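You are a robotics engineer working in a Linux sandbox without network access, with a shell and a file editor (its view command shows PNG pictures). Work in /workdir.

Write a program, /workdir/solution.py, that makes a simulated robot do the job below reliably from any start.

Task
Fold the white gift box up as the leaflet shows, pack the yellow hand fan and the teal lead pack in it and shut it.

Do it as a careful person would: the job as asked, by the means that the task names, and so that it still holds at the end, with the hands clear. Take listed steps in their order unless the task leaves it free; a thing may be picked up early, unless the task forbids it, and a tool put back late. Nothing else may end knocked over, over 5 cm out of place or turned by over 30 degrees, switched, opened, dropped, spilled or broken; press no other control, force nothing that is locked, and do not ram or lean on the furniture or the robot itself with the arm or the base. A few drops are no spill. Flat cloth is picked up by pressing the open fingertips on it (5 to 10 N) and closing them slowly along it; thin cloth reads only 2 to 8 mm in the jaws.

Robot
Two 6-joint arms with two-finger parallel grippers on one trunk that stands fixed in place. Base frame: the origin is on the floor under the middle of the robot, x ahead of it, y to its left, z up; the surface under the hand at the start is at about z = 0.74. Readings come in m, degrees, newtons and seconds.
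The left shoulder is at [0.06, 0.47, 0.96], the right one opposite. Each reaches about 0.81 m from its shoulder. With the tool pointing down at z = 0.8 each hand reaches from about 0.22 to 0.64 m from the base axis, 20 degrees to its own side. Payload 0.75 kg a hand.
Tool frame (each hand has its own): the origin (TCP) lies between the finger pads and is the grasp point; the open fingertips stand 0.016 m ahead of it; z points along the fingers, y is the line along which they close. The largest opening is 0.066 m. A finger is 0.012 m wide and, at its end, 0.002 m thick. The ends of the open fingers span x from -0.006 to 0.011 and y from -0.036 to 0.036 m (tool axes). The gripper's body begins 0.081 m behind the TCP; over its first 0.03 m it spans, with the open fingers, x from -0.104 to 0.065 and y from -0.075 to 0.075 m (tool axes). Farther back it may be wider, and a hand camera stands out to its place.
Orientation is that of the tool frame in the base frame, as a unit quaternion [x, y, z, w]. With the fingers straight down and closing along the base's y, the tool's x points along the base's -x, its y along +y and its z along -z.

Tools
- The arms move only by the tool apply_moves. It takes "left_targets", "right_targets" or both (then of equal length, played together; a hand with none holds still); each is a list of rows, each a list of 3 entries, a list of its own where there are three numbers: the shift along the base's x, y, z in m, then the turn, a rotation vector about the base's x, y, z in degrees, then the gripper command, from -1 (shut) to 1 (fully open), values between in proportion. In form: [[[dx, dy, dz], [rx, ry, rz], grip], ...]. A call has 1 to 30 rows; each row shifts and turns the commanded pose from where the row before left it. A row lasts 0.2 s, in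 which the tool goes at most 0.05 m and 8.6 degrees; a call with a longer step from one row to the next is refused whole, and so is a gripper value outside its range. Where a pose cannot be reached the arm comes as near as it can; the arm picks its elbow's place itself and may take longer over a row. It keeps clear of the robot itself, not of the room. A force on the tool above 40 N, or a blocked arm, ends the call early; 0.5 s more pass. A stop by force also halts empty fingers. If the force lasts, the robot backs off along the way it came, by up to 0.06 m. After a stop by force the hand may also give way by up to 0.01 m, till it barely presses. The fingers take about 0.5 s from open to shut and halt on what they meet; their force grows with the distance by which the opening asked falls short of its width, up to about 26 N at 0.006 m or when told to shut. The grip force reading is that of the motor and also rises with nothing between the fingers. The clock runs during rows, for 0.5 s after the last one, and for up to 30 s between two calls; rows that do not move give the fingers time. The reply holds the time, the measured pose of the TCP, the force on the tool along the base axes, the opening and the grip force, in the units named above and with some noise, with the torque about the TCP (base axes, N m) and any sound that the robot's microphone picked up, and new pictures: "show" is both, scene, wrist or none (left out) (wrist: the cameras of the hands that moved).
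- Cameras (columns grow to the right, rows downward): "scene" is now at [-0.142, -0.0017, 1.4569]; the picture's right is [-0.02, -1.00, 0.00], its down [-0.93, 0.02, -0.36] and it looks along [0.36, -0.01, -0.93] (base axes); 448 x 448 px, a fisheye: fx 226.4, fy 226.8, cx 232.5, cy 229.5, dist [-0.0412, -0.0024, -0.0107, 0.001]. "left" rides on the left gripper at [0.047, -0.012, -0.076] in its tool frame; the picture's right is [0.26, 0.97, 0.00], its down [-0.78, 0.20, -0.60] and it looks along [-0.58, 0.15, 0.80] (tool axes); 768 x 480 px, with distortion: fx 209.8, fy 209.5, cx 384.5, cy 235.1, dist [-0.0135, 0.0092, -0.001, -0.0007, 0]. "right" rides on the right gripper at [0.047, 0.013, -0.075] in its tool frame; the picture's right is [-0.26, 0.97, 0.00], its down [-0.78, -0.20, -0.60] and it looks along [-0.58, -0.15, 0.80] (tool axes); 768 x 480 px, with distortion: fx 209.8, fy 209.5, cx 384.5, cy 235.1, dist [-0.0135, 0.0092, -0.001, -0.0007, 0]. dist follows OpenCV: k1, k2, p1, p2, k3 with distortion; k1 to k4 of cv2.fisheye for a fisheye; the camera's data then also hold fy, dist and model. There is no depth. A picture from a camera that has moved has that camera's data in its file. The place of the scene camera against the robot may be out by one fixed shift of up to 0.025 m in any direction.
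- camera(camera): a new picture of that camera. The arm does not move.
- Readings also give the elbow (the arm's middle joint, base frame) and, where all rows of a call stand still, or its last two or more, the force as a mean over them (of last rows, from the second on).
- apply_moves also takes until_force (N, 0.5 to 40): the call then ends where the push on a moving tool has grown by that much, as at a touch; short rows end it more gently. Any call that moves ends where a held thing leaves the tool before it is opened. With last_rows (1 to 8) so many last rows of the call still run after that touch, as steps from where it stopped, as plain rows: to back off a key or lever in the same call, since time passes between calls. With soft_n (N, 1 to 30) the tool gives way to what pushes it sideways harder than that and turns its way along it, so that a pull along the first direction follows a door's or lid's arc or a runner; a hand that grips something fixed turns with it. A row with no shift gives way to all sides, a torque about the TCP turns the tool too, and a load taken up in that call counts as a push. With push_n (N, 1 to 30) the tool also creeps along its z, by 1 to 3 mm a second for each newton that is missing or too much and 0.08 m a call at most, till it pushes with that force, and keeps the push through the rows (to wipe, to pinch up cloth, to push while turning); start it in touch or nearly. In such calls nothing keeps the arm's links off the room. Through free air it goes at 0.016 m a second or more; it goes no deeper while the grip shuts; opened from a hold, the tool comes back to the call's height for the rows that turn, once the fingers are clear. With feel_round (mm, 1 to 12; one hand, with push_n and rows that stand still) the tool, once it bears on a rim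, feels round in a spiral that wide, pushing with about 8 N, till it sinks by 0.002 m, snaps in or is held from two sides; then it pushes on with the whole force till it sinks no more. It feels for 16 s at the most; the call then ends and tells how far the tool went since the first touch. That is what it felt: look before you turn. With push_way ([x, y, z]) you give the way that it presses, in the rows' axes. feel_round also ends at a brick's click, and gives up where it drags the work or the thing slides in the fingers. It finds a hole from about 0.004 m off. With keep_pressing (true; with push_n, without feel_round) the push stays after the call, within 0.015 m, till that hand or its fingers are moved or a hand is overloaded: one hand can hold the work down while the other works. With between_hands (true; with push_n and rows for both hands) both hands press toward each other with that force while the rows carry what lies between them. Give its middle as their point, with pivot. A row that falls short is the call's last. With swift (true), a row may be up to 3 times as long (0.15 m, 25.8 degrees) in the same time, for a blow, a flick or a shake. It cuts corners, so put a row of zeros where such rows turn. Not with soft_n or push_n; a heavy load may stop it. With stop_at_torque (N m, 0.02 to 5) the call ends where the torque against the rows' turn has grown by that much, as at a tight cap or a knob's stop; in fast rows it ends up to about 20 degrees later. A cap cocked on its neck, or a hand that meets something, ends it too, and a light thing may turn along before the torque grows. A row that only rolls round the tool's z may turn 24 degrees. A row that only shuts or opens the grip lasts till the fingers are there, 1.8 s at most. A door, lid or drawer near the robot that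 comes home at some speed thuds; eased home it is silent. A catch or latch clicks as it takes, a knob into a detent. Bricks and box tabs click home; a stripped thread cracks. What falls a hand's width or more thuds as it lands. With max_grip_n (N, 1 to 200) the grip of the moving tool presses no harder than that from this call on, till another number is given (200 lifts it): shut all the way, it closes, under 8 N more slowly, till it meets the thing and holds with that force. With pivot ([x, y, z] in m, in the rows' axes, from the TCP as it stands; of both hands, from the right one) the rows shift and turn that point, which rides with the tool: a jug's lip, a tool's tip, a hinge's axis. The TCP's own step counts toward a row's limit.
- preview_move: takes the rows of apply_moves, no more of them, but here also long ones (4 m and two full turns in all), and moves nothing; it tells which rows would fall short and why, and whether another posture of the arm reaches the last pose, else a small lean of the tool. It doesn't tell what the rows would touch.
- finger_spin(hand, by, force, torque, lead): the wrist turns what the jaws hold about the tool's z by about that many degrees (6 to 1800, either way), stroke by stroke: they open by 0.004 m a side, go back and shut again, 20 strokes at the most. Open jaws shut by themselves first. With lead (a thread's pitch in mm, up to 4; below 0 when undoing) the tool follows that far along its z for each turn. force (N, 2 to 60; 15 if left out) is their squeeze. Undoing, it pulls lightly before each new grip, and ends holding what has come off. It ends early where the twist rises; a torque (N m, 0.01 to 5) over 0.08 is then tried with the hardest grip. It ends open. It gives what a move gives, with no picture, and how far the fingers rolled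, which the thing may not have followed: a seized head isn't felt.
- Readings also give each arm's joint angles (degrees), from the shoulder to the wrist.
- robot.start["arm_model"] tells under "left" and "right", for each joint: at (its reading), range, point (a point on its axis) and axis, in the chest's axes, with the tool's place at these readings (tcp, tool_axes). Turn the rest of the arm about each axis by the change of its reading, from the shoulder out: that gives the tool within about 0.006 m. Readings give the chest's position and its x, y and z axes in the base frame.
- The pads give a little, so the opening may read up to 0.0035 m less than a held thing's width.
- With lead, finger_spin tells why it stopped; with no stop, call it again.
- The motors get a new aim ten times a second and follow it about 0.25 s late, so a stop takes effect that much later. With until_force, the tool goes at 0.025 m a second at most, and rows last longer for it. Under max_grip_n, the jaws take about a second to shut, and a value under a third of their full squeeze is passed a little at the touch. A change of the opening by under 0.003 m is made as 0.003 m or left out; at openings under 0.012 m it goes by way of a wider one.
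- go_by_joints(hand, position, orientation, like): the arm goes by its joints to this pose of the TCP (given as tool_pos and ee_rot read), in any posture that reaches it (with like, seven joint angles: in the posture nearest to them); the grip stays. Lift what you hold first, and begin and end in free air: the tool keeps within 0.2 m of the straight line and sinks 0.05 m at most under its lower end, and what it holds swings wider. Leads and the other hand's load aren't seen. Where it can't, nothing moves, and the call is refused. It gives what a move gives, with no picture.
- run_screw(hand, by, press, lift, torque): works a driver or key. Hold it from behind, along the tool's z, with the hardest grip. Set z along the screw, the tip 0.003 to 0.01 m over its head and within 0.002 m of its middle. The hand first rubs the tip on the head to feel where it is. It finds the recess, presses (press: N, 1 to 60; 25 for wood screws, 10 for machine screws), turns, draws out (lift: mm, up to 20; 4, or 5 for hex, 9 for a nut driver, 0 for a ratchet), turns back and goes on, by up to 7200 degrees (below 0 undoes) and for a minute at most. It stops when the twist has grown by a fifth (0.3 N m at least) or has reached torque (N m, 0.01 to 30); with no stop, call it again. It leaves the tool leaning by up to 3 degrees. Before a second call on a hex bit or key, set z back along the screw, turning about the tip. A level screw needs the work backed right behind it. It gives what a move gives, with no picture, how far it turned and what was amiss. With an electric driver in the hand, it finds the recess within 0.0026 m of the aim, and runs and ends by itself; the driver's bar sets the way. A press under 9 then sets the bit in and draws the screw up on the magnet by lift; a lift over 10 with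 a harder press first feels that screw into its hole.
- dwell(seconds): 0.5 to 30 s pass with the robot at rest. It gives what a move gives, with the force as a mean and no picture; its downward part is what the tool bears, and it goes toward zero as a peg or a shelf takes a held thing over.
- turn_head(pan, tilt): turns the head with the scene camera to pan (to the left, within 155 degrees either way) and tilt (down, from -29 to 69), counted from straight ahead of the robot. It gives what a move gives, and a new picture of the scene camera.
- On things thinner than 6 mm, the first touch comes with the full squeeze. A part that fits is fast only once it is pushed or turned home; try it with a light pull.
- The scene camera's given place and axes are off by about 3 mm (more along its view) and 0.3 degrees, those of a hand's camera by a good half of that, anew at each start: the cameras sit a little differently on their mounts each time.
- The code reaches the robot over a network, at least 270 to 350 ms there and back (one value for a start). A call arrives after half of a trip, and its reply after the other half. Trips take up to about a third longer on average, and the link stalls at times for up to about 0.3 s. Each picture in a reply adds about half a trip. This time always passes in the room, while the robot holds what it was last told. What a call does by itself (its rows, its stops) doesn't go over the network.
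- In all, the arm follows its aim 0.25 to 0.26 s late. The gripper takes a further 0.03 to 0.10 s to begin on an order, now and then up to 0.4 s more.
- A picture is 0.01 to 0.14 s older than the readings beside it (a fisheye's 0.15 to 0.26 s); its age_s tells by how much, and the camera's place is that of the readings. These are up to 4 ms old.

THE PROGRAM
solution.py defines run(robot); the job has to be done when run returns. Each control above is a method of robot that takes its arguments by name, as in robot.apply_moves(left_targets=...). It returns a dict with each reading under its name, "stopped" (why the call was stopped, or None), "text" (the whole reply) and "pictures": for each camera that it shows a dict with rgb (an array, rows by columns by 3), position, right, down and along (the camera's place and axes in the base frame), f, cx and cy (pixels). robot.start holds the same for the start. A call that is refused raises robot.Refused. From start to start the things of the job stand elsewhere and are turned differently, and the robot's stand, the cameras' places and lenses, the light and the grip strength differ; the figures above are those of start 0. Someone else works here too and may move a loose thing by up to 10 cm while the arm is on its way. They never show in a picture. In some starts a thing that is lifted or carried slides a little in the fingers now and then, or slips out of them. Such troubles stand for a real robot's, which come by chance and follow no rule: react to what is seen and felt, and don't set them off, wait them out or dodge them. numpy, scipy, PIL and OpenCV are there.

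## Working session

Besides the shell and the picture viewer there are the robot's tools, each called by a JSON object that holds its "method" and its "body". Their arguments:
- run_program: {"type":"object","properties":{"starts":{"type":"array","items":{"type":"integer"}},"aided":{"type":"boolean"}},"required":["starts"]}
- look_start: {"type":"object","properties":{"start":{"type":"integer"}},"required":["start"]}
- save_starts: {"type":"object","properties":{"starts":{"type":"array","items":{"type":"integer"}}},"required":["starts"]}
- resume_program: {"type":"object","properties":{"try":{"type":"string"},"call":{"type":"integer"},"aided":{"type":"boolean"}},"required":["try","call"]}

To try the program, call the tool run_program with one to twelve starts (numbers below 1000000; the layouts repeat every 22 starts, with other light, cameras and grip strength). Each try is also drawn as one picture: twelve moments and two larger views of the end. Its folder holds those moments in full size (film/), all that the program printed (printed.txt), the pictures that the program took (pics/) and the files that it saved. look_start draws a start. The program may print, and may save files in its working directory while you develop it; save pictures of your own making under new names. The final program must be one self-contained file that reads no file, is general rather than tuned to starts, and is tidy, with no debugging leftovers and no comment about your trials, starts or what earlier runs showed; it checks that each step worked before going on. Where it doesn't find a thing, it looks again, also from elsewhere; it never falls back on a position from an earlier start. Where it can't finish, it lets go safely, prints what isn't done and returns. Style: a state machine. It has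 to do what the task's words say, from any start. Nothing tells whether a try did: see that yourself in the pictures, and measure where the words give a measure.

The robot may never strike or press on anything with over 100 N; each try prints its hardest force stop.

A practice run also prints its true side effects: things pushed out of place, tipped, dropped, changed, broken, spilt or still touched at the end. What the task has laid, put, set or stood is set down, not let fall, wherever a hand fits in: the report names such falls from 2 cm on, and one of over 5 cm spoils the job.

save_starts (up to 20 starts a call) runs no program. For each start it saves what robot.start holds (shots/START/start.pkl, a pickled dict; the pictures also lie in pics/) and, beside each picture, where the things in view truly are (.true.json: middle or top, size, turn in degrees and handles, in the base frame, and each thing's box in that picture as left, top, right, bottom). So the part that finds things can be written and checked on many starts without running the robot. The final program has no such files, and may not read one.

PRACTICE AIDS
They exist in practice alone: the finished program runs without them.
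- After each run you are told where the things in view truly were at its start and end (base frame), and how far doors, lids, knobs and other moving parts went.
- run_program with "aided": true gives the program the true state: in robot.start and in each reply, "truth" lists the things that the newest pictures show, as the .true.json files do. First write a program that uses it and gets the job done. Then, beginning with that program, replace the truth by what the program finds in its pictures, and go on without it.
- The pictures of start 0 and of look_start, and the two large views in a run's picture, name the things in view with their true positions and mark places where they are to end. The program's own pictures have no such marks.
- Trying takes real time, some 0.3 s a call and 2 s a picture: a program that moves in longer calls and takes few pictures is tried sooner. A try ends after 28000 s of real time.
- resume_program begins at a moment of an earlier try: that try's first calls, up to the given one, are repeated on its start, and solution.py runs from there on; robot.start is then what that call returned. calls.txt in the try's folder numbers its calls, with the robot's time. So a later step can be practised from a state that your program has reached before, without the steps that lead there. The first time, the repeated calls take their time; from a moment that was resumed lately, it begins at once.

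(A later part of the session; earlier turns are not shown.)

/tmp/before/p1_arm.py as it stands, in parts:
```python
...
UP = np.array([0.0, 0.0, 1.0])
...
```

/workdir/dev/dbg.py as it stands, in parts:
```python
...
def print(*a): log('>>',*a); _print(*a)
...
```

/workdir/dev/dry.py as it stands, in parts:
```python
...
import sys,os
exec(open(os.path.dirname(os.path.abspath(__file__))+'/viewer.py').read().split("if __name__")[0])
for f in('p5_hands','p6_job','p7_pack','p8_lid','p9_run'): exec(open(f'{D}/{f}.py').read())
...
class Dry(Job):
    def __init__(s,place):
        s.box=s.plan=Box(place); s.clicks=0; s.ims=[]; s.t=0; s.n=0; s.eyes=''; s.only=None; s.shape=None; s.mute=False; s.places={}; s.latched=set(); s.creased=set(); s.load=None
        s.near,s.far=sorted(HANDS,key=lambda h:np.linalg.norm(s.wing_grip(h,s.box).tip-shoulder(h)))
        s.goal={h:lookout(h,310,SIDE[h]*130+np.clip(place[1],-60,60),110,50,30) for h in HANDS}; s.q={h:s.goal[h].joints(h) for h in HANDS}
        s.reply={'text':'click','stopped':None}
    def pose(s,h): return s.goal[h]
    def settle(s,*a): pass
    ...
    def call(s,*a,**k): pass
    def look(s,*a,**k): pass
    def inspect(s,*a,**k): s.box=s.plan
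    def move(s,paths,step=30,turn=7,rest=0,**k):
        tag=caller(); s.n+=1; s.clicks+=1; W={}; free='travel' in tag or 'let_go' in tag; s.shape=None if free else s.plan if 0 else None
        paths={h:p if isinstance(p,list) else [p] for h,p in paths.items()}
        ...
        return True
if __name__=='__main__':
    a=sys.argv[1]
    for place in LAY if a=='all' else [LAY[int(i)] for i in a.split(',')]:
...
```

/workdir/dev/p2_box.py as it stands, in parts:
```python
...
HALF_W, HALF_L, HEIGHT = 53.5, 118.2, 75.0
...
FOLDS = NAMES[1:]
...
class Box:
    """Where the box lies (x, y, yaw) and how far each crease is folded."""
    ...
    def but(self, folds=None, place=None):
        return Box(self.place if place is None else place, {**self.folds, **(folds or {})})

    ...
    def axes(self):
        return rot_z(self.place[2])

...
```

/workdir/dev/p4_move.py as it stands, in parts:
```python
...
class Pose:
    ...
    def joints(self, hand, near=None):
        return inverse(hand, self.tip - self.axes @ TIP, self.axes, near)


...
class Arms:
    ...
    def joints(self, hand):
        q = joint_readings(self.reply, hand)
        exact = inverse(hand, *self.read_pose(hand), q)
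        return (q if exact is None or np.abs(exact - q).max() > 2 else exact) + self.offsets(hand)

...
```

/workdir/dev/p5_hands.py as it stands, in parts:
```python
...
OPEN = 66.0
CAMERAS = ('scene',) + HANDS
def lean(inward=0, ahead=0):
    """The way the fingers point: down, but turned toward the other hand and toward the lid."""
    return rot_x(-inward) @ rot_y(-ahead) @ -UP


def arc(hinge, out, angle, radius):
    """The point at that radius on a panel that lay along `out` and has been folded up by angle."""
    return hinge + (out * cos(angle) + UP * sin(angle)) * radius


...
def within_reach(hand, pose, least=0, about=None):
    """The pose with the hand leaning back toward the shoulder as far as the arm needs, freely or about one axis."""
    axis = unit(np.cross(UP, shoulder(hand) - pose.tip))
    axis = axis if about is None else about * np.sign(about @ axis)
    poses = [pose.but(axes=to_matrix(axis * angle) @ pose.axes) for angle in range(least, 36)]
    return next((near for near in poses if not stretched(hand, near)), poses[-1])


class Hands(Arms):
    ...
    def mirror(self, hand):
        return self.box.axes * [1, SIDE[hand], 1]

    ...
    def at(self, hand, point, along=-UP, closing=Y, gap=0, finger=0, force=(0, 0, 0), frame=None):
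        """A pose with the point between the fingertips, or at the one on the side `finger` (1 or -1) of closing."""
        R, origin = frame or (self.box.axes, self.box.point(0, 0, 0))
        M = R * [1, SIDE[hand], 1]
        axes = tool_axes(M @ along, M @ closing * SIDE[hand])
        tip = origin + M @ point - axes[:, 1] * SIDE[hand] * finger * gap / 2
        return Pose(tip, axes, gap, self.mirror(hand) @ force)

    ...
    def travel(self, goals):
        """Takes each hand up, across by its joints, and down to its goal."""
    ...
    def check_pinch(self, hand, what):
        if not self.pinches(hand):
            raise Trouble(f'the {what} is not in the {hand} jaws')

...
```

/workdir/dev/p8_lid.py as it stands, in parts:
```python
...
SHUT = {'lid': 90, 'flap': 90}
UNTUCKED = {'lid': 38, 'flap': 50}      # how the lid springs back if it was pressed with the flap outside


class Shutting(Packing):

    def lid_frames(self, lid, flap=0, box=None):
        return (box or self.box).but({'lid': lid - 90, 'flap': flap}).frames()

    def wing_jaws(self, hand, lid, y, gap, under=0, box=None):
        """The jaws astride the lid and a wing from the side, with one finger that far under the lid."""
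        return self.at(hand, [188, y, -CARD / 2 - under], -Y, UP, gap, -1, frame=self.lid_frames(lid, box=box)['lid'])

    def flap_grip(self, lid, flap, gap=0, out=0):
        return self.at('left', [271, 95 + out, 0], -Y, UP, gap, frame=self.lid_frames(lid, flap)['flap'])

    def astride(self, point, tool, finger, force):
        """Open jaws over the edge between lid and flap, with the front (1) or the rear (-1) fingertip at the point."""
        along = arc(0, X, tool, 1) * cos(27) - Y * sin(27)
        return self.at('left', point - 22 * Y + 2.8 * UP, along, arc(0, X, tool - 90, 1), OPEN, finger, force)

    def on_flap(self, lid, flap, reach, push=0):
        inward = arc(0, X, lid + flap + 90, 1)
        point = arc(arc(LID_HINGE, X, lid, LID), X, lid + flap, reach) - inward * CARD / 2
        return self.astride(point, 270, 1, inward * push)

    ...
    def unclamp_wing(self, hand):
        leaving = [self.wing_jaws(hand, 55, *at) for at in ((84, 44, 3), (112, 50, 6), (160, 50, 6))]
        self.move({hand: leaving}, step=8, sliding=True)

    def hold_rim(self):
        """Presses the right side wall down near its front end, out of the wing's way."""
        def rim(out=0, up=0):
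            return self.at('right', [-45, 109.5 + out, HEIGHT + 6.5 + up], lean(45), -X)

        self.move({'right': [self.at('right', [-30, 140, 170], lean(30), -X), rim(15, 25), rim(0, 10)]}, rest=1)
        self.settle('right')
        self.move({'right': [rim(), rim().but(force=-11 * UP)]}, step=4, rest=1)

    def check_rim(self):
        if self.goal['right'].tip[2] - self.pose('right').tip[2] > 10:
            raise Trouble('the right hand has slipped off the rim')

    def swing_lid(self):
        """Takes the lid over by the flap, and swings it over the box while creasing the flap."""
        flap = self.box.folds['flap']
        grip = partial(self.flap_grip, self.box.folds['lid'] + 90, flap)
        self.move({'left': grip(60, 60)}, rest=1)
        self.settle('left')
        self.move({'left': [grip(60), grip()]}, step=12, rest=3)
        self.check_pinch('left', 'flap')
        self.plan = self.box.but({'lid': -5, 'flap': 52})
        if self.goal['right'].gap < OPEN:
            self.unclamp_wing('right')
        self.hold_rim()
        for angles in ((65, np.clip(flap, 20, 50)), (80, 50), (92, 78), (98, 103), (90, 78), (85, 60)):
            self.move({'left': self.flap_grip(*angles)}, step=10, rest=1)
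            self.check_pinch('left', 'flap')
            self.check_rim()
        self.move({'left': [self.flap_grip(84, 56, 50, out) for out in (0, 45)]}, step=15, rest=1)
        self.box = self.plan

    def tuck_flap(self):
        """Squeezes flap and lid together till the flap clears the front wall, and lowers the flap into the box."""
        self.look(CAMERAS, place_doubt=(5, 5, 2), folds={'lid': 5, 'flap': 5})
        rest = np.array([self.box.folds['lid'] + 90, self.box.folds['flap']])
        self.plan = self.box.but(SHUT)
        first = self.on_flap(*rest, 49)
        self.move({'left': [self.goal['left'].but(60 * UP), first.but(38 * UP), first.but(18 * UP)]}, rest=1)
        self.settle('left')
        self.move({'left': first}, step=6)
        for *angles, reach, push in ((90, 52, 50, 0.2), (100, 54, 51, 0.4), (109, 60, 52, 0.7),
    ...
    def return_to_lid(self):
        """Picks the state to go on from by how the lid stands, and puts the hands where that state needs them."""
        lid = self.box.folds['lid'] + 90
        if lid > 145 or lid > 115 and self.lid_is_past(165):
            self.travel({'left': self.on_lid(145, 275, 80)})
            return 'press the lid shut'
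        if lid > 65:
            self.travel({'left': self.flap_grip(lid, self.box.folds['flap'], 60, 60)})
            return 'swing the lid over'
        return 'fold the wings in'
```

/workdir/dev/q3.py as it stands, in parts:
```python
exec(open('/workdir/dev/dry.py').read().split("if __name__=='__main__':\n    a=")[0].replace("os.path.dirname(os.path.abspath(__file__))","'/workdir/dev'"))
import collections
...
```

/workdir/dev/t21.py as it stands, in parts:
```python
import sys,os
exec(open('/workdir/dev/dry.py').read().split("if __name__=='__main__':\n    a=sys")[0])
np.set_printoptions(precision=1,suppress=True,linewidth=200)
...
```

```bash
cd /workdir && python3 - <<'EOF'
p='dev/p8_lid.py'; s=open(p).read()
a=s.index('    def hold_rim'); b=s.index('    def check_rim')
s=s[:a]+'''    def hold_rim(self):
        """Presses the right side wall down by its front end, with fingers so steep that the wing slides past them."""
        rim = self.at('right', [-45, 109, HEIGHT + 6.5], lean(45), -X)
        above = self.at('right', [-30, 140, 170], lean(30), -X)
        self.move({'right': [above, rim.but(self.mirror('right') @ [0, 15, 25]), rim.but(10 * UP)]}, rest=1)
        self.settle('right')
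        self.move({'right': [rim, rim.but(force=-11 * UP)]}, step=4, rest=1)

'''+s[b:]
a=s.index('    def swing_lid'); b=s.index("        self.settle('left')\n        self.move({'left': first}")
s=s[:a]+'''    def swing_lid(self):
        """Takes the lid over by the flap, and swings it over the box while creasing the flap."""
        grip = partial(self.flap_grip, self.box.folds['lid'] + 90, self.flap_rest)
        self.move({'left': grip(60, 60)}, rest=1)
        self.settle('left')
        self.move({'left': [grip(60), grip()]}, step=12, rest=3)
        self.check_pinch('left', 'flap')
        self.plan = self.box.but({'lid': 0})
        if self.goal['right'].gap < OPEN:
            self.unclamp_wing('right')
        self.hold_rim()
        for lid, flap in ((70, max(self.flap_rest, 20)), (86, 50), (99, 77), (107, 101), (99, 76), (93, 59)):
            self.move({'left': self.flap_grip(lid, flap)}, step=10, rest=1)
            self.flap_rest = self.plan.folds['flap'] = max(self.flap_rest, springs_back_to(flap))
            self.check_pinch('left', 'flap')
            self.check_rim()
        self.move({'left': [self.flap_grip(92, 55, 50, out) for out in (0, 45)]}, step=15, rest=1)
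        self.box = self.plan

    def tuck_flap(self):
        """Squeezes flap and lid together till the flap clears the front wall, and lowers the flap into the box."""
        self.look(CAMERAS, place_doubt=(5, 5, 2), folds={'lid': 5, 'flap': 5})
        rest = np.array([self.box.folds['lid'] + 90, self.box.folds['flap']])
        self.plan = self.box.but(SHUT)
        first = self.on_flap(*rest, 49)
        over = [self.goal['left'].but(60 * UP), first.but(35 * UP), first.but(18 * UP)]
        self.move({'left': [within_reach('left', pose) for pose in over]}, rest=1)
'''+s[b:]
s=s.replace('''UNTUCKED = {'lid': 38, 'flap': 50}      # how the lid springs back if it was pressed with the flap outside


class Shutting(Packing):
''','''UNTUCKED = {'lid': 38, 'flap': 50}      # how the lid springs back if it was pressed with the flap outside


def springs_back_to(angle):
    """The fold that a crease keeps after it was bent to this angle."""
    return 0.58 * (angle - 13)


class Shutting(Packing):

    def __init__(self, robot):
        super().__init__(robot)
        self.flap_rest = 0.0    # the flap's fold when it is free; the cameras make it out poorly over the box
''')
s=s.replace('''        if lid > 65:
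            self.travel({'left': self.flap_grip(lid, self.box.folds['flap'], 60, 60)})
''','''        self.box.folds['flap'] = self.flap_rest
        if lid > 65:
            self.travel({'left': self.flap_grip(lid, self.flap_rest, 60, 60)})
''')
open(p,'w').write(s)
p='dev/dry.py'; s=open(p).read()
s=s.replace("s.load=None\n","s.load=None; s.flap_rest=0\n",1)
s=s.replace("    def look(s,*a,**k): pass\n","""    def look(s,*a,**k):
        if k.get('folds',{}).get('flap') and os.environ.get('REST'):
            s.box.folds['lid']=float(os.environ['REST'])-90; s.box.place=s.box.place+np.array(eval(os.environ.get('OFF','0,0,0')))
""")
open(p,'w').write(s)
EOF
cat > /tmp/reach.py <<'EOF'
import os
exec(open('/workdir/dev/dry.py').read().split("if __name__=='__main__':\n    a=")[0].replace("os.path.dirname(os.path.abspath(__file__))","'/workdir/dev'"))
m=Dry((374,0,0)); m.box=Box((374,0,0),{**dict.fromkeys(FOLDS,0.),'back':90,'front':90})
for pl in((374,0,0),(384,-2,-3),(392,-8,-5),(384,-20,-6),(384,0,4)):
  m.box.place=np.array(pl,float); print(pl)
  for rest in(70,75,80,85,90,95,100):
    o=[]
    for up in(35,18,0):
        q=m.on_flap(rest,50,49).but(up*UP).joints('left'); o.append(None if q is None else (round(q[1]),round(q[2])))
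    q=m.flap_grip(92,55,50,45).but(60*UP).joints('left')
    print('  ',rest,o,q.round())
  print('   stages',[ (lambda q:None if q is None else round(q[2]))(m.on_flap(*a).joints('left')) for a in ((90,52,50,.2),(100,54,51,.4),(109,60,52,.7),(115,71,53,1.1),(118,85,53,1.7),(119,100,54,2.1))])
EOF
cd /workdir; python3 /tmp/reach.py
```

```text
Traceback (most recent call last):
  File "/tmp/reach.py", line 2, in <module>
    exec(open('/workdir/dev/dry.py').read().split("if __name__=='__main__':\n    a=")[0].replace("os.path.dirname(os.path.abspath(__file__))","'/workdir/dev'"))
    ~~~~^^^^^^^^^^^^^^^^^^^^^^^^^^^^^^^^^^^^^^^^^^^^^^^^^^^^^^^^^^^^^^^^^^^^^^^^^^^^^^^^^^^^^^^^^^^^^^^^^^^^^^^^^^^^^^^^^^^^^^^^^^^^^^^^^^^^^^^^^^^^^^^^^^^^^^^^
  File "<string>", line 3, in <module>
  File "<string>", line 4, in <module>
FileNotFoundError: [Errno 2] No such file or directory: '/tmp/p1_arm.py'
```

```bash
cd /workdir; cp /tmp/reach.py dev/q10.py; python3 dev/q10.py
```

```text
(374, 0, 0)
   70 [None, None, (52, 27)] [ 19.  19. 119. 104.  78. -17.]
   75 [(52, 20), (49, 30), (48, 36)] [ 19.  19. 119. 104.  78. -17.]
   80 [(46, 32), (45, 38), (44, 43)] [ 19.  19. 119. 104.  78. -17.]
   85 [(42, 40), (42, 44), (41, 48)] [ 19.  19. 119. 104.  78. -17.]
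   90 [(39, 46), (39, 50), (39, 53)] [ 19.  19. 119. 104.  78. -17.]
   95 [(37, 51), (37, 54), (37, 57)] [ 19.  19. 119. 104.  78. -17.]
   100 [(34, 56), (35, 59), (35, 61)] [ 19.  19. 119. 104.  78. -17.]
   stages [54, 63, 70, 75, 77, 77]
(384, -2, -3)
   70 [None, None, None] [ 18.  23. 113. 101.  80. -14.]
   75 [None, None, (59, 15)] [ 18.  23. 113. 101.  80. -14.]
   80 [None, (53, 23), (50, 31)] [ 18.  23. 113. 101.  80. -14.]
   85 [(49, 28), (47, 34), (46, 40)] [ 18.  23. 113. 101.  80. -14.]
   90 [(44, 37), (43, 42), (43, 46)] [ 18.  23. 113. 101.  80. -14.]
   95 [(41, 44), (40, 48), (40, 51)] [ 18.  23. 113. 101.  80. -14.]
   100 [(38, 50), (38, 53), (38, 56)] [ 18.  23. 113. 101.  80. -14.]
   stages [47, 58, 66, 71, 73, 73]
(392, -8, -5)
   70 [None, None, None] [ 18.  26. 107.  99.  80. -11.]
   75 [None, None, None] [ 18.  26. 107.  99.  80. -11.]
   80 [None, None, None] [ 18.  26. 107.  99.  80. -11.]
   85 [None, None, (53, 27)] [ 18.  26. 107.  99.  80. -11.]
   90 [(51, 23), (49, 31), (48, 37)] [ 18.  26. 107.  99.  80. -11.]
   95 [(46, 35), (45, 40), (44, 44)] [ 18.  26. 107.  99.  80. -11.]
   100 [(42, 42), (42, 46), (41, 50)] [ 18.  26. 107.  99.  80. -11.]
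   stages [38, 52, 61, 67, 69, 69]
(384, -20, -6)
   70 [None, None, None] [ 20.  26. 107. 100.  80. -11.]
   75 [None, None, None] [ 20.  26. 107. 100.  80. -11.]
   80 [None, None, None] [ 20.  26. 107. 100.  80. -11.]
   85 [None, None, (57, 18)] [ 20.  26. 107. 100.  80. -11.]
   90 [None, (52, 26), (50, 33)] [ 20.  26. 107. 100.  80. -11.]
   95 [(48, 30), (47, 36), (46, 41)] [ 20.  26. 107. 100.  80. -11.]
   100 [(44, 39), (43, 43), (43, 47)] [ 20.  26. 107. 100.  80. -11.]
   stages [34, 49, 59, 65, 67, 67]
(384, 0, 4)
   70 [None, (55, 19), (51, 29)] [ 20.  17. 123. 108.  75. -19.]
   75 [(51, 22), (48, 31), (47, 37)] [ 20.  17. 123. 108.  75. -19.]
   80 [(46, 33), (45, 38), (44, 43)] [ 20.  17. 123. 108.  75. -19.]
   85 [(42, 40), (42, 44), (41, 48)] [ 20.  17. 123. 108.  75. -19.]
   90 [(39, 45), (39, 49), (39, 53)] [ 20.  17. 123. 108.  75. -19.]
   95 [(37, 50), (37, 54), (37, 57)] [ 20.  17. 123. 108.  75. -19.]
   100 [(35, 55), (35, 58), (35, 61)] [ 20.  17. 123. 108.  75. -19.]
   stages [53, 62, 69, 74, 75, 76]
```

```bash
cd /workdir && python3 - <<'EOF'
p='dev/p8_lid.py'; s=open(p).read()
s=s.replace('''        return self.at('left', point - 22 * Y + 2.8 * UP, along, arc(0, X, tool - 90, 1), OPEN, finger, force)
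''','''        pose = self.at('left', point - 22 * Y + 2.8 * UP, along, arc(0, X, tool - 90, 1), OPEN, finger, force)
        return within_reach('left', pose, about=pose.axes[:, 1])
''')
s=s.replace('''        over = [self.goal['left'].but(60 * UP), first.but(35 * UP), first.but(18 * UP)]
        self.move({'left': [within_reach('left', pose) for pose in over]}, rest=1)
''','''        over = [within_reach('left', first.but(height * UP), about=first.axes[:, 1]) for height in (35, 18)]
        self.move({'left': [self.goal['left'].but(60 * UP), *over]}, rest=1)
''')
open(p,'w').write(s)
EOF
for r in 72 80 90 105; do for o in 10,-2,-3 18,-15,-6; do echo "REST $r OFF $o"; REST=$r OFF=$o F=1 dev/dall 2 "swing,tuck,press"; done; done
```

```text
REST 72 OFF 10,-2,-3
2 (312, 18, 4)
  224 tuck_flap {lrail/flap: 2.3}
  225 tuck_flap {lrail/flap: 0.0}
  226 tuck_flap {lrail/flap: 0.0}
  227 tuck_flap {lrail/flap: 0.0}
  228 tuck_flap {lrail/flap: 0.0}
  229 lower_roof<tuck_flap {lrail/flap: 0.0}
  230 lower_roof<tuck_flap {lrail/flap: 3.5}
REST 72 OFF 18,-15,-6
2 (312, 18, 4)
  224 tuck_flap {lrail/flap: 2.3}
  225 tuck_flap {lrail/flap: 0.0}
  226 tuck_flap {lrail/flap: 0.0}
  227 tuck_flap {lrail/flap: 0.0}
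  228 tuck_flap {lrail/flap: 0.0}
  229 lower_roof<tuck_flap {lrail/flap: 0.0}
  230 lower_roof<tuck_flap {lrail/flap: 3.5}
REST 80 OFF 10,-2,-3
2 (312, 18, 4)
  224 tuck_flap {lrail/flap: 4.5}
  225 tuck_flap {lrail/flap: 0.0}
  226 tuck_flap {lrail/flap: 0.0, lbody/flap: 2.0}
  227 tuck_flap {lrail/flap: 0.0, lbody/flap: 2.0}
  228 tuck_flap {lrail/flap: 0.0, lbody/flap: 2.0}
  229 lower_roof<tuck_flap {lrail/flap: 0.0}
  230 lower_roof<tuck_flap {lrail/flap: 0.0}
  231 lower_roof<tuck_flap {lrail/flap: 0.0}
  241 travel<press_lid {lf-1/flap: 0.0}
REST 80 OFF 18,-15,-6
2 (312, 18, 4)
  224 tuck_flap {lrail/flap: 4.5}
  225 tuck_flap {lrail/flap: 0.0}
  226 tuck_flap {lrail/flap: 0.0, lbody/flap: 2.0}
  227 tuck_flap {lrail/flap: 0.0, lbody/flap: 2.0}
  228 tuck_flap {lrail/flap: 0.0, lbody/flap: 2.0}
  229 lower_roof<tuck_flap {lrail/flap: 0.0}
  230 lower_roof<tuck_flap {lrail/flap: 0.0}
  231 lower_roof<tuck_flap {lrail/flap: 0.0}
  241 travel<press_lid {lf-1/flap: 0.0}
REST 90 OFF 10,-2,-3
2 (312, 18, 4)
  224 tuck_flap {ld405/flap: 2.3}
  225 tuck_flap {lrail/flap: 0.0, ld405/flap: 0.0}
  226 tuck_flap {lrail/flap: 0.0, lcam/flap: 2.0, ld405/flap: 0.0, lbody/flap: 1.5}
  227 tuck_flap {lrail/flap: 0.0, lcam/flap: 2.0, ld405/flap: 0.0, lbody/flap: 1.5}
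  228 tuck_flap {lrail/flap: 0.0, lcam/flap: 2.0, ld405/flap: 0.0, lbody/flap: 1.5}
  229 lower_roof<tuck_flap {lrail/flap: 0.0, lcam/flap: 0.0, ld405/flap: 0.0, lbody/flap: 0.0}
  230 lower_roof<tuck_flap {lrail/flap: 0.0, lcam/flap: 4.4, lbody/flap: 0.0}
  231 lower_roof<tuck_flap {lrail/flap: 0.0}
  232 lower_roof<tuck_flap {lrail/flap: 0.0}
  233 lower_roof<tuck_flap {lrail/flap: 0.0}
  234 tuck_flap {lrail/flap: 0.0}
  235 tuck_flap {lrail/flap: 0.0}
  236 press_lid {lrail/flap: 0.0}
  240 press_lid {lrail/flap: 0.0}
  241 travel<press_lid {lf-1/flap: 0.0}
REST 90 OFF 18,-15,-6
2 (312, 18, 4)
  224 tuck_flap {ld405/flap: 2.3}
  225 tuck_flap {lrail/flap: 0.0, ld405/flap: 0.0}
  226 tuck_flap {lrail/flap: 0.0, lcam/flap: 2.0, ld405/flap: 0.0, lbody/flap: 1.5}
  227 tuck_flap {lrail/flap: 0.0, lcam/flap: 2.0, ld405/flap: 0.0, lbody/flap: 1.5}
  228 tuck_flap {lrail/flap: 0.0, lcam/flap: 2.0, ld405/flap: 0.0, lbody/flap: 1.5}
  229 lower_roof<tuck_flap {lrail/flap: 0.0, lcam/flap: 0.0, ld405/flap: 0.0, lbody/flap: 0.0}
  230 lower_roof<tuck_flap {lrail/flap: 0.0, lcam/flap: 4.4, lbody/flap: 0.0}
  231 lower_roof<tuck_flap {lrail/flap: 0.0}
  232 lower_roof<tuck_flap {lrail/flap: 0.0}
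  233 lower_roof<tuck_flap {lrail/flap: 0.0}
  234 tuck_flap {lrail/flap: 0.0}
  235 tuck_flap {lrail/flap: 0.0}
  236 press_lid {lrail/flap: 0.0}
  240 press_lid {lrail/flap: 0.0}
  241 travel<press_lid {lf-1/flap: 0.0}
REST 105 OFF 10,-2,-3
2 (312, 18, 4)
  225 tuck_flap {ld405/flap: 2.1}
  226 tuck_flap {lrail/flap: 0.0, ld405/flap: 0.0}
  227 tuck_flap {lrail/flap: 0.0, ld405/flap: 0.0}
  228 tuck_flap {lrail/flap: 0.0, ld405/flap: 0.0}
  229 lower_roof<tuck_flap {lrail/flap: 0.0, ld405/flap: 0.0}
  230 lower_roof<tuck_flap {lrail/flap: 0.0, ld405/flap: 0.0}
  231 lower_roof<tuck_flap {lrail/flap: 0.0, lcam/flap: 3.5, ld405/flap: 0.0, lbody/flap: 3.0}
  232 lower_roof<tuck_flap {lrail/flap: 0.0, lcam/flap: 0.0, ld405/flap: 0.0, lbody/flap: 0.0}
  233 lower_roof<tuck_flap {lrail/flap: 0.0, lcam/flap: 0.3, ld405/flap: 3.3, lbody/flap: 0.0}
  234 tuck_flap {lrail/flap: 0.0, lcam/flap: 0.3, ld405/flap: 3.3, lbody/flap: 0.0}
  235 tuck_flap {lrail/flap: 0.0, lcam/flap: 3.5, lbody/flap: 0.0}
  236 press_lid {lrail/flap: 0.0, lcam/flap: 3.4, lbody/flap: 0.0}
  237 press_lid {lrail/flap: 0.0, lcam/flap: 0.9, ld405/flap: 3.9, lbody/flap: 0.0}
  238 press_lid {lrail/flap: 0.0, lcam/flap: 0.0, lbody/flap: 0.0}
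  239 press_lid {lrail/flap: 0.0, lcam/flap: 0.0, lbody/flap: 0.0}
  240 press_lid {lrail/flap: 1.3, ld405/flap: 0.1}
  241 travel<press_lid {lf-1/flap: 0.0}
REST 105 OFF 18,-15,-6
2 (312, 18, 4)
  225 tuck_flap {ld405/flap: 2.1}
  226 tuck_flap {lrail/flap: 0.0, ld405/flap: 0.0}
  227 tuck_flap {lrail/flap: 0.0, ld405/flap: 0.0}
  228 tuck_flap {lrail/flap: 0.0, ld405/flap: 0.0}
  229 lower_roof<tuck_flap {lrail/flap: 0.0, ld405/flap: 0.0}
  230 lower_roof<tuck_flap {lrail/flap: 0.0, ld405/flap: 0.0}
  231 lower_roof<tuck_flap {lrail/flap: 0.0, lcam/flap: 3.5, ld405/flap: 0.0, lbody/flap: 3.0}
  232 lower_roof<tuck_flap {lrail/flap: 0.0, lcam/flap: 0.0, ld405/flap: 0.0, lbody/flap: 0.0}
  233 lower_roof<tuck_flap {lrail/flap: 0.0, lcam/flap: 0.3, ld405/flap: 3.3, lbody/flap: 0.0}
  234 tuck_flap {lrail/flap: 0.0, lcam/flap: 0.3, ld405/flap: 3.3, lbody/flap: 0.0}
  235 tuck_flap {lrail/flap: 0.0, lcam/flap: 3.5, lbody/flap: 0.0}
  236 press_lid {lrail/flap: 0.0, lcam/flap: 3.4, lbody/flap: 0.0}
  237 press_lid {lrail/flap: 0.0, lcam/flap: 0.9, ld405/flap: 3.9, lbody/flap: 0.0}
  238 press_lid {lrail/flap: 0.0, lcam/flap: 0.0, lbody/flap: 0.0}
  239 press_lid {lrail/flap: 0.0, lcam/flap: 0.0, lbody/flap: 0.0}
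  240 press_lid {lrail/flap: 1.3, ld405/flap: 0.1}
  241 travel<press_lid {lf-1/flap: 0.0}
```

```bash
cd /workdir && ./mr b1
```

```text
(no output)
```

{"method": "run_program", "body": {"starts": [124,125,126,127,128,129,130,131,132,133,134,135], "aided": true}}

```text
start 124: the program ran to its end; ended at 766 s after 328 calls; force stops 0; side effects: none; picture: runs/091_start124/film.png
truly, at the start (base frame, m): white gift box middle [0.254, 0.021, 0.741], turned -85.0 degrees; yellow hand fan middle [0.25, 0.371, 0.774], turned 147.0 degrees; white gift box inside top [0.258, 0.022, 0.742], turned -85.0 degrees; teal lead pack middle [0.374, -0.389, 0.751], turned -11.0 degrees; white gift box left back ear middle [0.331, 0.168, 0.741], turned to 0.0 degrees (shut 90.0, open 0.0); white gift box right outer wall middle [0.268, -0.134, 0.741], turned to -0.0 degrees (shut 90.0, open 0.0); white gift box right back ear middle [0.355, -0.11, 0.741], turned to 0.0 degrees (shut 90.0, open 0.0); white gift box back wall middle [0.345, 0.029, 0.741], turned to -0.0 degrees (shut 90.0, open 0.0); white gift box left lid wing middle [0.422, 0.175, 0.741], turned to 0.0 degrees (shut 90.0, open 0.0); white gift box right wall top middle [0.271, -0.174, 0.741], turned to 0.0 degrees (shut 90.0, open 0.0); white gift box left outer wall middle [0.24, 0.177, 0.741], turned to -0.0 degrees (shut 90.0, open 0.0); white gift box right front ear middle [0.177, -0.125, 0.741], turned to -0.0 degrees (shut 90.0, open 0.0); white gift box left wall top middle [0.237, 0.217, 0.741], turned to 0.0 degrees (shut 90.0, open 0.0); white gift box lid middle [0.434, 0.037, 0.741], turned to -0.0 degrees (shut 90.0, open 0.0); white gift box right inner wall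 middle [0.275, -0.213, 0.741], turned to 0.0 degrees (shut 90.0, open 0.0); white gift box front wall middle [0.164, 0.014, 0.741], turned to -0.0 degrees (shut 90.0, open 0.0)
truly, at the end (base frame, m): white gift box middle [0.385, -0.001, 0.741], turned -92.0 degrees; white gift box left wall top middle [0.39, 0.115, 0.816], turned to 87.4 degrees (shut 90.0, open 0.0); white gift box right wall top middle [0.381, -0.117, 0.816], turned to 96.8 degrees (shut 90.0, open 0.0); white gift box left lid wing middle [0.391, 0.106, 0.786], turned to 94.5 degrees (shut 90.0, open 0.0); white gift box right lid wing middle [0.382, -0.109, 0.786], turned to 93.7 degrees (shut 90.0, open 0.0); white gift box left outer wall middle [0.39, 0.117, 0.779], turned to 89.7 degrees (shut 90.0, open 0.0); white gift box right outer wall middle [0.381, -0.12, 0.779], turned to 89.7 degrees (shut 90.0, open 0.0); white gift box left inner wall middle [0.39, 0.112, 0.779], turned to 92.1 degrees (shut 90.0, open 0.0); white gift box right inner wall middle [0.381, -0.114, 0.779], turned to 82.6 degrees (shut 90.0, open 0.0); white gift box lid middle [0.385, -0.001, 0.814], turned to 91.4 degrees (shut 90.0, open 0.0); white gift box back wall middle [0.438, -0.003, 0.779], turned to 90.8 degrees (shut 90.0, open 0.0); white gift box front wall middle [0.331, 0.001, 0.778], turned to 89.3 degrees (shut 90.0, open 0.0); white gift box tuck flap middle [0.334, 0.001, 0.777], turned to 88.2 degrees (shut 90.0, open 0.0); gift box leaflet middle [0.712, -0.028, 0.873], turned -93.0 degrees
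truly, parts that move: white gift box left back ear turns from 90 (shut) to 0 (open) degrees: 0 at the start, -74.7 to 152 on the way, 89.5 at the end; white gift box right outer wall turns from 90 (shut) to 0 (open) degrees: -0 at the start, -0.3 to 90.3 on the way, 89.7 at the end; white gift box right back ear turns from 90 (shut) to 0 (open) degrees: 0 at the start, -74.7 to 151.7 on the way, 89.5 at the end; white gift box back wall turns from 90 (shut) to 0 (open) degrees: -0 at the start, -0 to 165.3 on the way, 90.8 at the end; white gift box left lid wing turns from 90 (shut) to 0 (open) degrees: 0 at the start, 0 to 172 on the way, 94.5 at the end; white gift box right wall top turns from 90 (shut) to 0 (open) degrees: 0 at the start, -0.1 to 98.1 on the way, 96.8 at the end; white gift box left outer wall turns from 90 (shut) to 0 (open) degrees: -0 at the start, -0 to 90.3 on the way, 89.7 at the end; white gift box right front ear turns from 90 (shut) to 0 (open) degrees: -0 at the start, -77.3 to 163.8 on the way, 89.5 at the end
Done: the box is folded, packed and shut.
n328 real 842 (385, -1, -2.0, 0) lid=91

start 125: the program ran to its end; ended at 797 s after 341 calls; force stops 0; side effects: none; picture: runs/091_start125/film.png
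truly, at the start (base frame, m): white gift box middle [0.297, -0.046, 0.741], turned -88.0 degrees; yellow hand fan middle [0.504, 0.304, 0.774], turned -79.0 degrees; white gift box inside top [0.301, -0.046, 0.742], turned -88.0 degrees; teal lead pack middle [0.413, -0.484, 0.751], turned 146.0 degrees; white gift box left back ear middle [0.382, 0.096, 0.741], turned to 0.0 degrees (shut 90.0, open 0.0); white gift box left outer wall middle [0.292, 0.11, 0.741], turned to -0.0 degrees (shut 90.0, open 0.0); white gift box left wall top middle [0.291, 0.15, 0.741], turned to 0.0 degrees (shut 90.0, open 0.0); white gift box back wall middle [0.388, -0.043, 0.741], turned to -0.0 degrees (shut 90.0, open 0.0); white gift box left inner wall middle [0.29, 0.189, 0.741], turned to 0.0 degrees (shut 90.0, open 0.0); white gift box left lid wing middle [0.473, 0.098, 0.741], turned to 0.0 degrees (shut 90.0, open 0.0); white gift box left front ear middle [0.203, 0.091, 0.741], turned to -0.0 degrees (shut 90.0, open 0.0); white gift box right back ear middle [0.391, -0.183, 0.741], turned to 0.0 degrees (shut 90.0, open 0.0); white gift box right outer wall middle [0.302, -0.202, 0.741], turned to -0.0 degrees (shut 90.0, open 0.0); white gift box right wall top middle [0.304, -0.242, 0.741], turned to 0.0 degrees (shut 90.0, open 0.0); white gift box right inner wall middle [0.305, -0.281, 0.741], turned to 0.0 degrees (shut 90.0, open 0.0); white gift box lid middle [0.478, -0.04, 0.741], turned to -0.0 degrees (shut 90.0, open 0.0)
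truly, at the end (base frame, m): white gift box left wall top middle [0.356, 0.119, 0.816], turned to 88.2 degrees (shut 90.0, open 0.0); white gift box right wall top middle [0.363, -0.114, 0.816], turned to 96.8 degrees (shut 90.0, open 0.0); white gift box left lid wing middle [0.357, 0.111, 0.786], turned to 93.5 degrees (shut 90.0, open 0.0); white gift box right lid wing middle [0.364, -0.106, 0.786], turned to 92.2 degrees (shut 90.0, open 0.0); white gift box left outer wall middle [0.356, 0.121, 0.779], turned to 89.7 degrees (shut 90.0, open 0.0); white gift box right outer wall middle [0.363, -0.116, 0.779], turned to 89.7 degrees (shut 90.0, open 0.0); white gift box left inner wall middle [0.356, 0.116, 0.779], turned to 91.2 degrees (shut 90.0, open 0.0); white gift box right inner wall middle [0.363, -0.111, 0.779], turned to 82.9 degrees (shut 90.0, open 0.0); white gift box lid middle [0.359, 0.003, 0.814], turned to 91.3 degrees (shut 90.0, open 0.0); white gift box back wall middle [0.412, 0.004, 0.779], turned to 90.9 degrees (shut 90.0, open 0.0); white gift box front wall middle [0.305, 0.001, 0.778], turned to 89.3 degrees (shut 90.0, open 0.0); gift box leaflet middle [0.767, -0.139, 0.873], turned -91.0 degrees
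truly, parts that move: white gift box left back ear turns from 90 (shut) to 0 (open) degrees: 0 at the start, -74.4 to 152.3 on the way, 89.5 at the end; white gift box left outer wall turns from 90 (shut) to 0 (open) degrees: -0 at the start, -0.3 to 90.3 on the way, 89.7 at the end; white gift box left wall top turns from 90 (shut) to 0 (open) degrees: 0 at the start, -3.2 to 94.6 on the way, 88.2 at the end; white gift box back wall turns from 90 (shut) to 0 (open) degrees: -0 at the start, -0 to 165.2 on the way, 90.9 at the end; white gift box left inner wall turns from 90 (shut) to 0 (open) degrees: 0 at the start, -0.1 to 107 on the way, 91.2 at the end; white gift box left lid wing turns from 90 (shut) to 0 (open) degrees: 0 at the start, 0 to 172 on the way, 93.5 at the end; white gift box left front ear turns from 90 (shut) to 0 (open) degrees: -0 at the start, -75 to 167.8 on the way, 89.5 at the end; white gift box right back ear turns from 90 (shut) to 0 (open) degrees: 0 at the start, -74.4 to 153.9 on the way, 89.5 at the end
Done: the box is folded, packed and shut.
n341 real 891 (359, 3, 2.0, 0) lid=91

start 126: the program ran to its end; ended at 802 s after 359 calls; force stops 0; side effects: none; picture: runs/091_start126/film.png
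truly, at the start (base frame, m): white gift box middle [0.283, -0.063, 0.741], turned -94.0 degrees; yellow hand fan middle [0.38, 0.341, 0.774], turned -58.0 degrees; white gift box inside top [0.287, -0.063, 0.742], turned -94.0 degrees; teal lead pack middle [0.405, -0.329, 0.751], turned -14.0 degrees; white gift box right back ear middle [0.362, -0.208, 0.741], turned to 0.0 degrees (shut 90.0, open 0.0); white gift box right outer wall middle [0.272, -0.219, 0.741], turned to -0.0 degrees (shut 90.0, open 0.0); white gift box right wall top middle [0.269, -0.258, 0.741], turned to 0.0 degrees (shut 90.0, open 0.0); white gift box right lid wing middle [0.454, -0.213, 0.741], turned to 0.0 degrees (shut 90.0, open 0.0); white gift box right inner wall middle [0.267, -0.297, 0.741], turned to 0.0 degrees (shut 90.0, open 0.0); white gift box left outer wall middle [0.294, 0.093, 0.741], turned to -0.0 degrees (shut 90.0, open 0.0); white gift box left wall top middle [0.296, 0.132, 0.741], turned to 0.0 degrees (shut 90.0, open 0.0); white gift box left front ear middle [0.203, 0.083, 0.741], turned to -0.0 degrees (shut 90.0, open 0.0); white gift box back wall middle [0.374, -0.069, 0.741], turned to -0.0 degrees (shut 90.0, open 0.0); white gift box left inner wall middle [0.299, 0.172, 0.741], turned to 0.0 degrees (shut 90.0, open 0.0); white gift box left back ear middle [0.382, 0.07, 0.741], turned to 0.0 degrees (shut 90.0, open 0.0); white gift box right front ear middle [0.184, -0.196, 0.741], turned to -0.0 degrees (shut 90.0, open 0.0)
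truly, at the end (base frame, m): white gift box middle [0.394, -0.01, 0.741], turned -91.0 degrees; white gift box right wall top middle [0.391, -0.126, 0.816], turned to 94.9 degrees (shut 90.0, open 0.0); white gift box left wall top middle [0.397, 0.106, 0.816], turned to 89.6 degrees (shut 90.0, open 0.0); white gift box right lid wing middle [0.393, -0.117, 0.786], turned to 94.8 degrees (shut 90.0, open 0.0); white gift box right outer wall middle [0.391, -0.128, 0.779], turned to 89.7 degrees (shut 90.0, open 0.0); white gift box right inner wall middle [0.391, -0.123, 0.779], turned to 84.5 degrees (shut 90.0, open 0.0); white gift box left lid wing middle [0.398, 0.098, 0.786], turned to 93.5 degrees (shut 90.0, open 0.0); white gift box left outer wall middle [0.397, 0.109, 0.779], turned to 89.7 degrees (shut 90.0, open 0.0); white gift box left inner wall middle [0.397, 0.104, 0.779], turned to 89.9 degrees (shut 90.0, open 0.0); white gift box lid middle [0.394, -0.01, 0.814], turned to 91.5 degrees (shut 90.0, open 0.0); white gift box back wall middle [0.447, -0.011, 0.779], turned to 90.8 degrees (shut 90.0, open 0.0); white gift box front wall middle [0.34, -0.009, 0.778], turned to 89.4 degrees (shut 90.0, open 0.0); white gift box tuck flap middle [0.342, -0.009, 0.777], turned to 88.2 degrees (shut 90.0, open 0.0); gift box leaflet middle [0.724, -0.033, 0.873], turned -90.0 degrees; manual carton middle [0.7, -0.5, 0.795], turned -88.0 degrees
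truly, parts that move: white gift box right back ear turns from 90 (shut) to 0 (open) degrees: 0 at the start, -76.7 to 153.4 on the way, 89.5 at the end; white gift box right outer wall turns from 90 (shut) to 0 (open) degrees: -0 at the start, -0.2 to 90.3 on the way, 89.7 at the end; white gift box right wall top turns from 90 (shut) to 0 (open) degrees: 0 at the start, -0.1 to 98.7 on the way, 94.9 at the end; white gift box right lid wing turns from 90 (shut) to 0 (open) degrees: 0 at the start, 0 to 172 on the way, 94.8 at the end; white gift box right inner wall turns from 90 (shut) to 0 (open) degrees: 0 at the start, 0 to 107 on the way, 84.5 at the end; white gift box left outer wall turns from 90 (shut) to 0 (open) degrees: -0 at the start, -0.4 to 89.7 on the way, 89.7 at the end; white gift box left wall top turns from 90 (shut) to 0 (open) degrees: 0 at the start, -1.7 to 99.4 on the way, 89.6 at the end; white gift box left front ear turns from 90 (shut) to 0 (open) degrees: -0 at the start, -75.2 to 163.3 on the way, 89.5 at the end
Done: the box is folded, packed and shut.
n359 real 903 (394, -10, -1.0, 0) lid=92

start 127: the program ran to its end; ended at 807 s after 357 calls; force stops 0; side effects: none; picture: runs/091_start127/film.png
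truly, at the start (base frame, m): white gift box middle [0.281, 0.018, 0.741], turned -100.0 degrees; yellow hand fan middle [0.514, 0.338, 0.774], turned -45.0 degrees; white gift box inside top [0.285, 0.018, 0.742], turned -100.0 degrees; teal lead pack middle [0.49, -0.234, 0.751], turned 69.0 degrees; white gift box right back ear middle [0.345, -0.135, 0.741], turned to 0.0 degrees (shut 90.0, open 0.0); white gift box right outer wall middle [0.254, -0.135, 0.741], turned to -0.0 degrees (shut 90.0, open 0.0); white gift box left inner wall middle [0.321, 0.25, 0.741], turned to 0.0 degrees (shut 90.0, open 0.0); white gift box left wall top middle [0.314, 0.211, 0.741], turned to 0.0 degrees (shut 90.0, open 0.0); white gift box right wall top middle [0.248, -0.175, 0.741], turned to 0.0 degrees (shut 90.0, open 0.0); white gift box left outer wall middle [0.307, 0.172, 0.741], turned to -0.0 degrees (shut 90.0, open 0.0); white gift box right lid wing middle [0.436, -0.149, 0.741], turned to 0.0 degrees (shut 90.0, open 0.0); white gift box left back ear middle [0.393, 0.141, 0.741], turned to 0.0 degrees (shut 90.0, open 0.0); white gift box right inner wall middle [0.241, -0.213, 0.741], turned to 0.0 degrees (shut 90.0, open 0.0); white gift box back wall middle [0.371, 0.003, 0.741], turned to -0.0 degrees (shut 90.0, open 0.0); white gift box right front ear middle [0.169, -0.104, 0.741], turned to -0.0 degrees (shut 90.0, open 0.0); white gift box left front ear middle [0.217, 0.171, 0.741], turned to -0.0 degrees (shut 90.0, open 0.0)
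truly, at the end (base frame, m): white gift box left wall top middle [0.376, 0.106, 0.816], turned to 86.8 degrees (shut 90.0, open 0.0); white gift box right wall top middle [0.38, -0.126, 0.816], turned to 96.9 degrees (shut 90.0, open 0.0); white gift box left lid wing middle [0.378, 0.1, 0.786], turned to 89.3 degrees (shut 90.0, open 0.0); white gift box left outer wall middle [0.376, 0.108, 0.779], turned to 89.7 degrees (shut 90.0, open 0.0); white gift box left inner wall middle [0.376, 0.103, 0.779], turned to 92.6 degrees (shut 90.0, open 0.0); white gift box right lid wing middle [0.381, -0.117, 0.786], turned to 96.2 degrees (shut 90.0, open 0.0); white gift box right outer wall middle [0.38, -0.129, 0.779], turned to 89.7 degrees (shut 90.0, open 0.0); white gift box right inner wall middle [0.38, -0.124, 0.779], turned to 82.6 degrees (shut 90.0, open 0.0); white gift box lid middle [0.378, -0.01, 0.814], turned to 91.5 degrees (shut 90.0, open 0.0); white gift box back wall middle [0.431, -0.009, 0.779], turned to 90.8 degrees (shut 90.0, open 0.0); white gift box front wall middle [0.324, -0.011, 0.778], turned to 89.3 degrees (shut 90.0, open 0.0); white gift box tuck flap middle [0.326, -0.011, 0.777], turned to 88.2 degrees (shut 90.0, open 0.0); gift box leaflet middle [0.715, 0.006, 0.873], turned -92.0 degrees
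truly, parts that move: white gift box right back ear turns from 90 (shut) to 0 (open) degrees: 0 at the start, -74.1 to 153.5 on the way, 89.5 at the end; white gift box right outer wall turns from 90 (shut) to 0 (open) degrees: -0 at the start, -0.1 to 90.3 on the way, 89.7 at the end; white gift box left inner wall turns from 90 (shut) to 0 (open) degrees: 0 at the start, 0 to 106.8 on the way, 92.6 at the end; white gift box left wall top turns from 90 (shut) to 0 (open) degrees: 0 at the start, -3.5 to 91.8 on the way, 86.8 at the end; white gift box right wall top turns from 90 (shut) to 0 (open) degrees: 0 at the start, -0.1 to 102.2 on the way, 96.9 at the end; white gift box left outer wall turns from 90 (shut) to 0 (open) degrees: -0 at the start, -0.5 to 90.3 on the way, 89.7 at the end; white gift box right lid wing turns from 90 (shut) to 0 (open) degrees: 0 at the start, 0 to 172 on the way, 96.2 at the end; white gift box left back ear turns from 90 (shut) to 0 (open) degrees: 0 at the start, -74.1 to 151.1 on the way, 89.5 at the end
Done: the box is folded, packed and shut.
n357 real 922 (378, -10, 1.0, 0) lid=92

start 128: the program ran to its end; ended at 853 s after 365 calls; force stops 0; side effects: none; picture: runs/091_start128/film.png
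truly, at the start (base frame, m): white gift box middle [0.287, -0.013, 0.741], turned -96.0 degrees; yellow hand fan middle [0.45, 0.432, 0.774], turned -149.0 degrees; white gift box inside top [0.291, -0.013, 0.742], turned -96.0 degrees; teal lead pack middle [0.424, -0.341, 0.751], turned 107.0 degrees; white gift box right back ear middle [0.36, -0.162, 0.741], turned to 0.0 degrees (shut 90.0, open 0.0); white gift box right outer wall middle [0.27, -0.168, 0.741], turned to -0.0 degrees (shut 90.0, open 0.0); white gift box back wall middle [0.378, -0.023, 0.741], turned to -0.0 degrees (shut 90.0, open 0.0); white gift box right wall top middle [0.265, -0.207, 0.741], turned to 0.0 degrees (shut 90.0, open 0.0); white gift box right lid wing middle [0.452, -0.171, 0.741], turned to 0.0 degrees (shut 90.0, open 0.0); white gift box right inner wall middle [0.261, -0.246, 0.741], turned to 0.0 degrees (shut 90.0, open 0.0); white gift box lid middle [0.467, -0.033, 0.741], turned to -0.0 degrees (shut 90.0, open 0.0); white gift box right front ear middle [0.183, -0.142, 0.741], turned to -0.0 degrees (shut 90.0, open 0.0); white gift box front wall middle [0.197, -0.003, 0.741], turned to -0.0 degrees (shut 90.0, open 0.0); white gift box left outer wall middle [0.305, 0.142, 0.741], turned to -0.0 degrees (shut 90.0, open 0.0); white gift box left wall top middle [0.31, 0.182, 0.741], turned to 0.0 degrees (shut 90.0, open 0.0); white gift box left back ear middle [0.392, 0.116, 0.741], turned to 0.0 degrees (shut 90.0, open 0.0)
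truly, at the end (base frame, m): white gift box right wall top middle [0.376, -0.118, 0.816], turned to 96.8 degrees (shut 90.0, open 0.0); white gift box left wall top middle [0.368, 0.114, 0.816], turned to 86.9 degrees (shut 90.0, open 0.0); white gift box right lid wing middle [0.377, -0.111, 0.786], turned to 92.3 degrees (shut 90.0, open 0.0); white gift box right outer wall middle [0.376, -0.121, 0.779], turned to 89.7 degrees (shut 90.0, open 0.0); white gift box right inner wall middle [0.376, -0.116, 0.779], turned to 82.6 degrees (shut 90.0, open 0.0); white gift box left outer wall middle [0.368, 0.116, 0.779], turned to 89.7 degrees (shut 90.0, open 0.0); white gift box left inner wall middle [0.368, 0.111, 0.779], turned to 92.5 degrees (shut 90.0, open 0.0); white gift box lid middle [0.372, -0.002, 0.814], turned to 91.4 degrees (shut 90.0, open 0.0); white gift box back wall middle [0.425, 0.0, 0.779], turned to 90.8 degrees (shut 90.0, open 0.0); white gift box front wall middle [0.318, -0.004, 0.778], turned to 89.3 degrees (shut 90.0, open 0.0); white gift box tuck flap middle [0.32, -0.004, 0.777], turned to 88.2 degrees (shut 90.0, open 0.0); gift box leaflet middle [0.724, 0.039, 0.873], turned -90.0 degrees; manual carton middle [0.7, -0.45, 0.795], turned -88.0 degrees
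truly, parts that move: white gift box right back ear turns from 90 (shut) to 0 (open) degrees: 0 at the start, -78.5 to 153.1 on the way, 89.5 at the end; white gift box right outer wall turns from 90 (shut) to 0 (open) degrees: -0 at the start, -0.1 to 89.8 on the way, 89.7 at the end; white gift box back wall turns from 90 (shut) to 0 (open) degrees: -0 at the start, -0 to 166.5 on the way, 90.8 at the end; white gift box right wall top turns from 90 (shut) to 0 (open) degrees: 0 at the start, -2.3 to 96.9 on the way, 96.8 at the end; white gift box right lid wing turns from 90 (shut) to 0 (open) degrees: 0 at the start, 0 to 172 on the way, 92.3 at the end; white gift box right inner wall turns from 90 (shut) to 0 (open) degrees: 0 at the start, -0.1 to 107.2 on the way, 82.6 at the end; white gift box lid turns from 90 (shut) to 0 (open) degrees: -0 at the start, -140 to 91.5 on the way, 91.4 at the end; white gift box right front ear turns from 90 (shut) to 0 (open) degrees: -0 at the start, -76.2 to 162 on the way, 89.5 at the end
Done: the box is folded, packed and shut.
n365 real 907 (372, -2, 2.0, 0) lid=91

start 129: the program ran to its end; ended at 791 s after 351 calls; force stops 0; side effects: none; picture: runs/091_start129/film.png
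truly, at the start (base frame, m): white gift box middle [0.329, -0.056, 0.741], turned -66.0 degrees; yellow hand fan middle [0.431, 0.339, 0.774], turned 126.0 degrees; white gift box inside top [0.333, -0.054, 0.742], turned -66.0 degrees; teal lead pack middle [0.32, -0.406, 0.751], turned 152.0 degrees; white gift box right front ear middle [0.306, -0.22, 0.741], turned to -0.0 degrees (shut 90.0, open 0.0); white gift box left outer wall middle [0.265, 0.086, 0.741], turned to -0.0 degrees (shut 90.0, open 0.0); white gift box right wall top middle [0.41, -0.234, 0.741], turned to 0.0 degrees (shut 90.0, open 0.0); white gift box right outer wall middle [0.394, -0.198, 0.741], turned to -0.0 degrees (shut 90.0, open 0.0); white gift box left wall top middle [0.248, 0.122, 0.741], turned to 0.0 degrees (shut 90.0, open 0.0); white gift box right inner wall middle [0.427, -0.27, 0.741], turned to 0.0 degrees (shut 90.0, open 0.0); white gift box left back ear middle [0.353, 0.108, 0.741], turned to 0.0 degrees (shut 90.0, open 0.0); white gift box left front ear middle [0.19, 0.034, 0.741], turned to -0.0 degrees (shut 90.0, open 0.0); white gift box left inner wall middle [0.232, 0.158, 0.741], turned to 0.0 degrees (shut 90.0, open 0.0); white gift box back wall middle [0.412, -0.018, 0.741], turned to -0.0 degrees (shut 90.0, open 0.0); white gift box right back ear middle [0.468, -0.146, 0.741], turned to 0.0 degrees (shut 90.0, open 0.0); white gift box front wall middle [0.247, -0.094, 0.741], turned to -0.0 degrees (shut 90.0, open 0.0)
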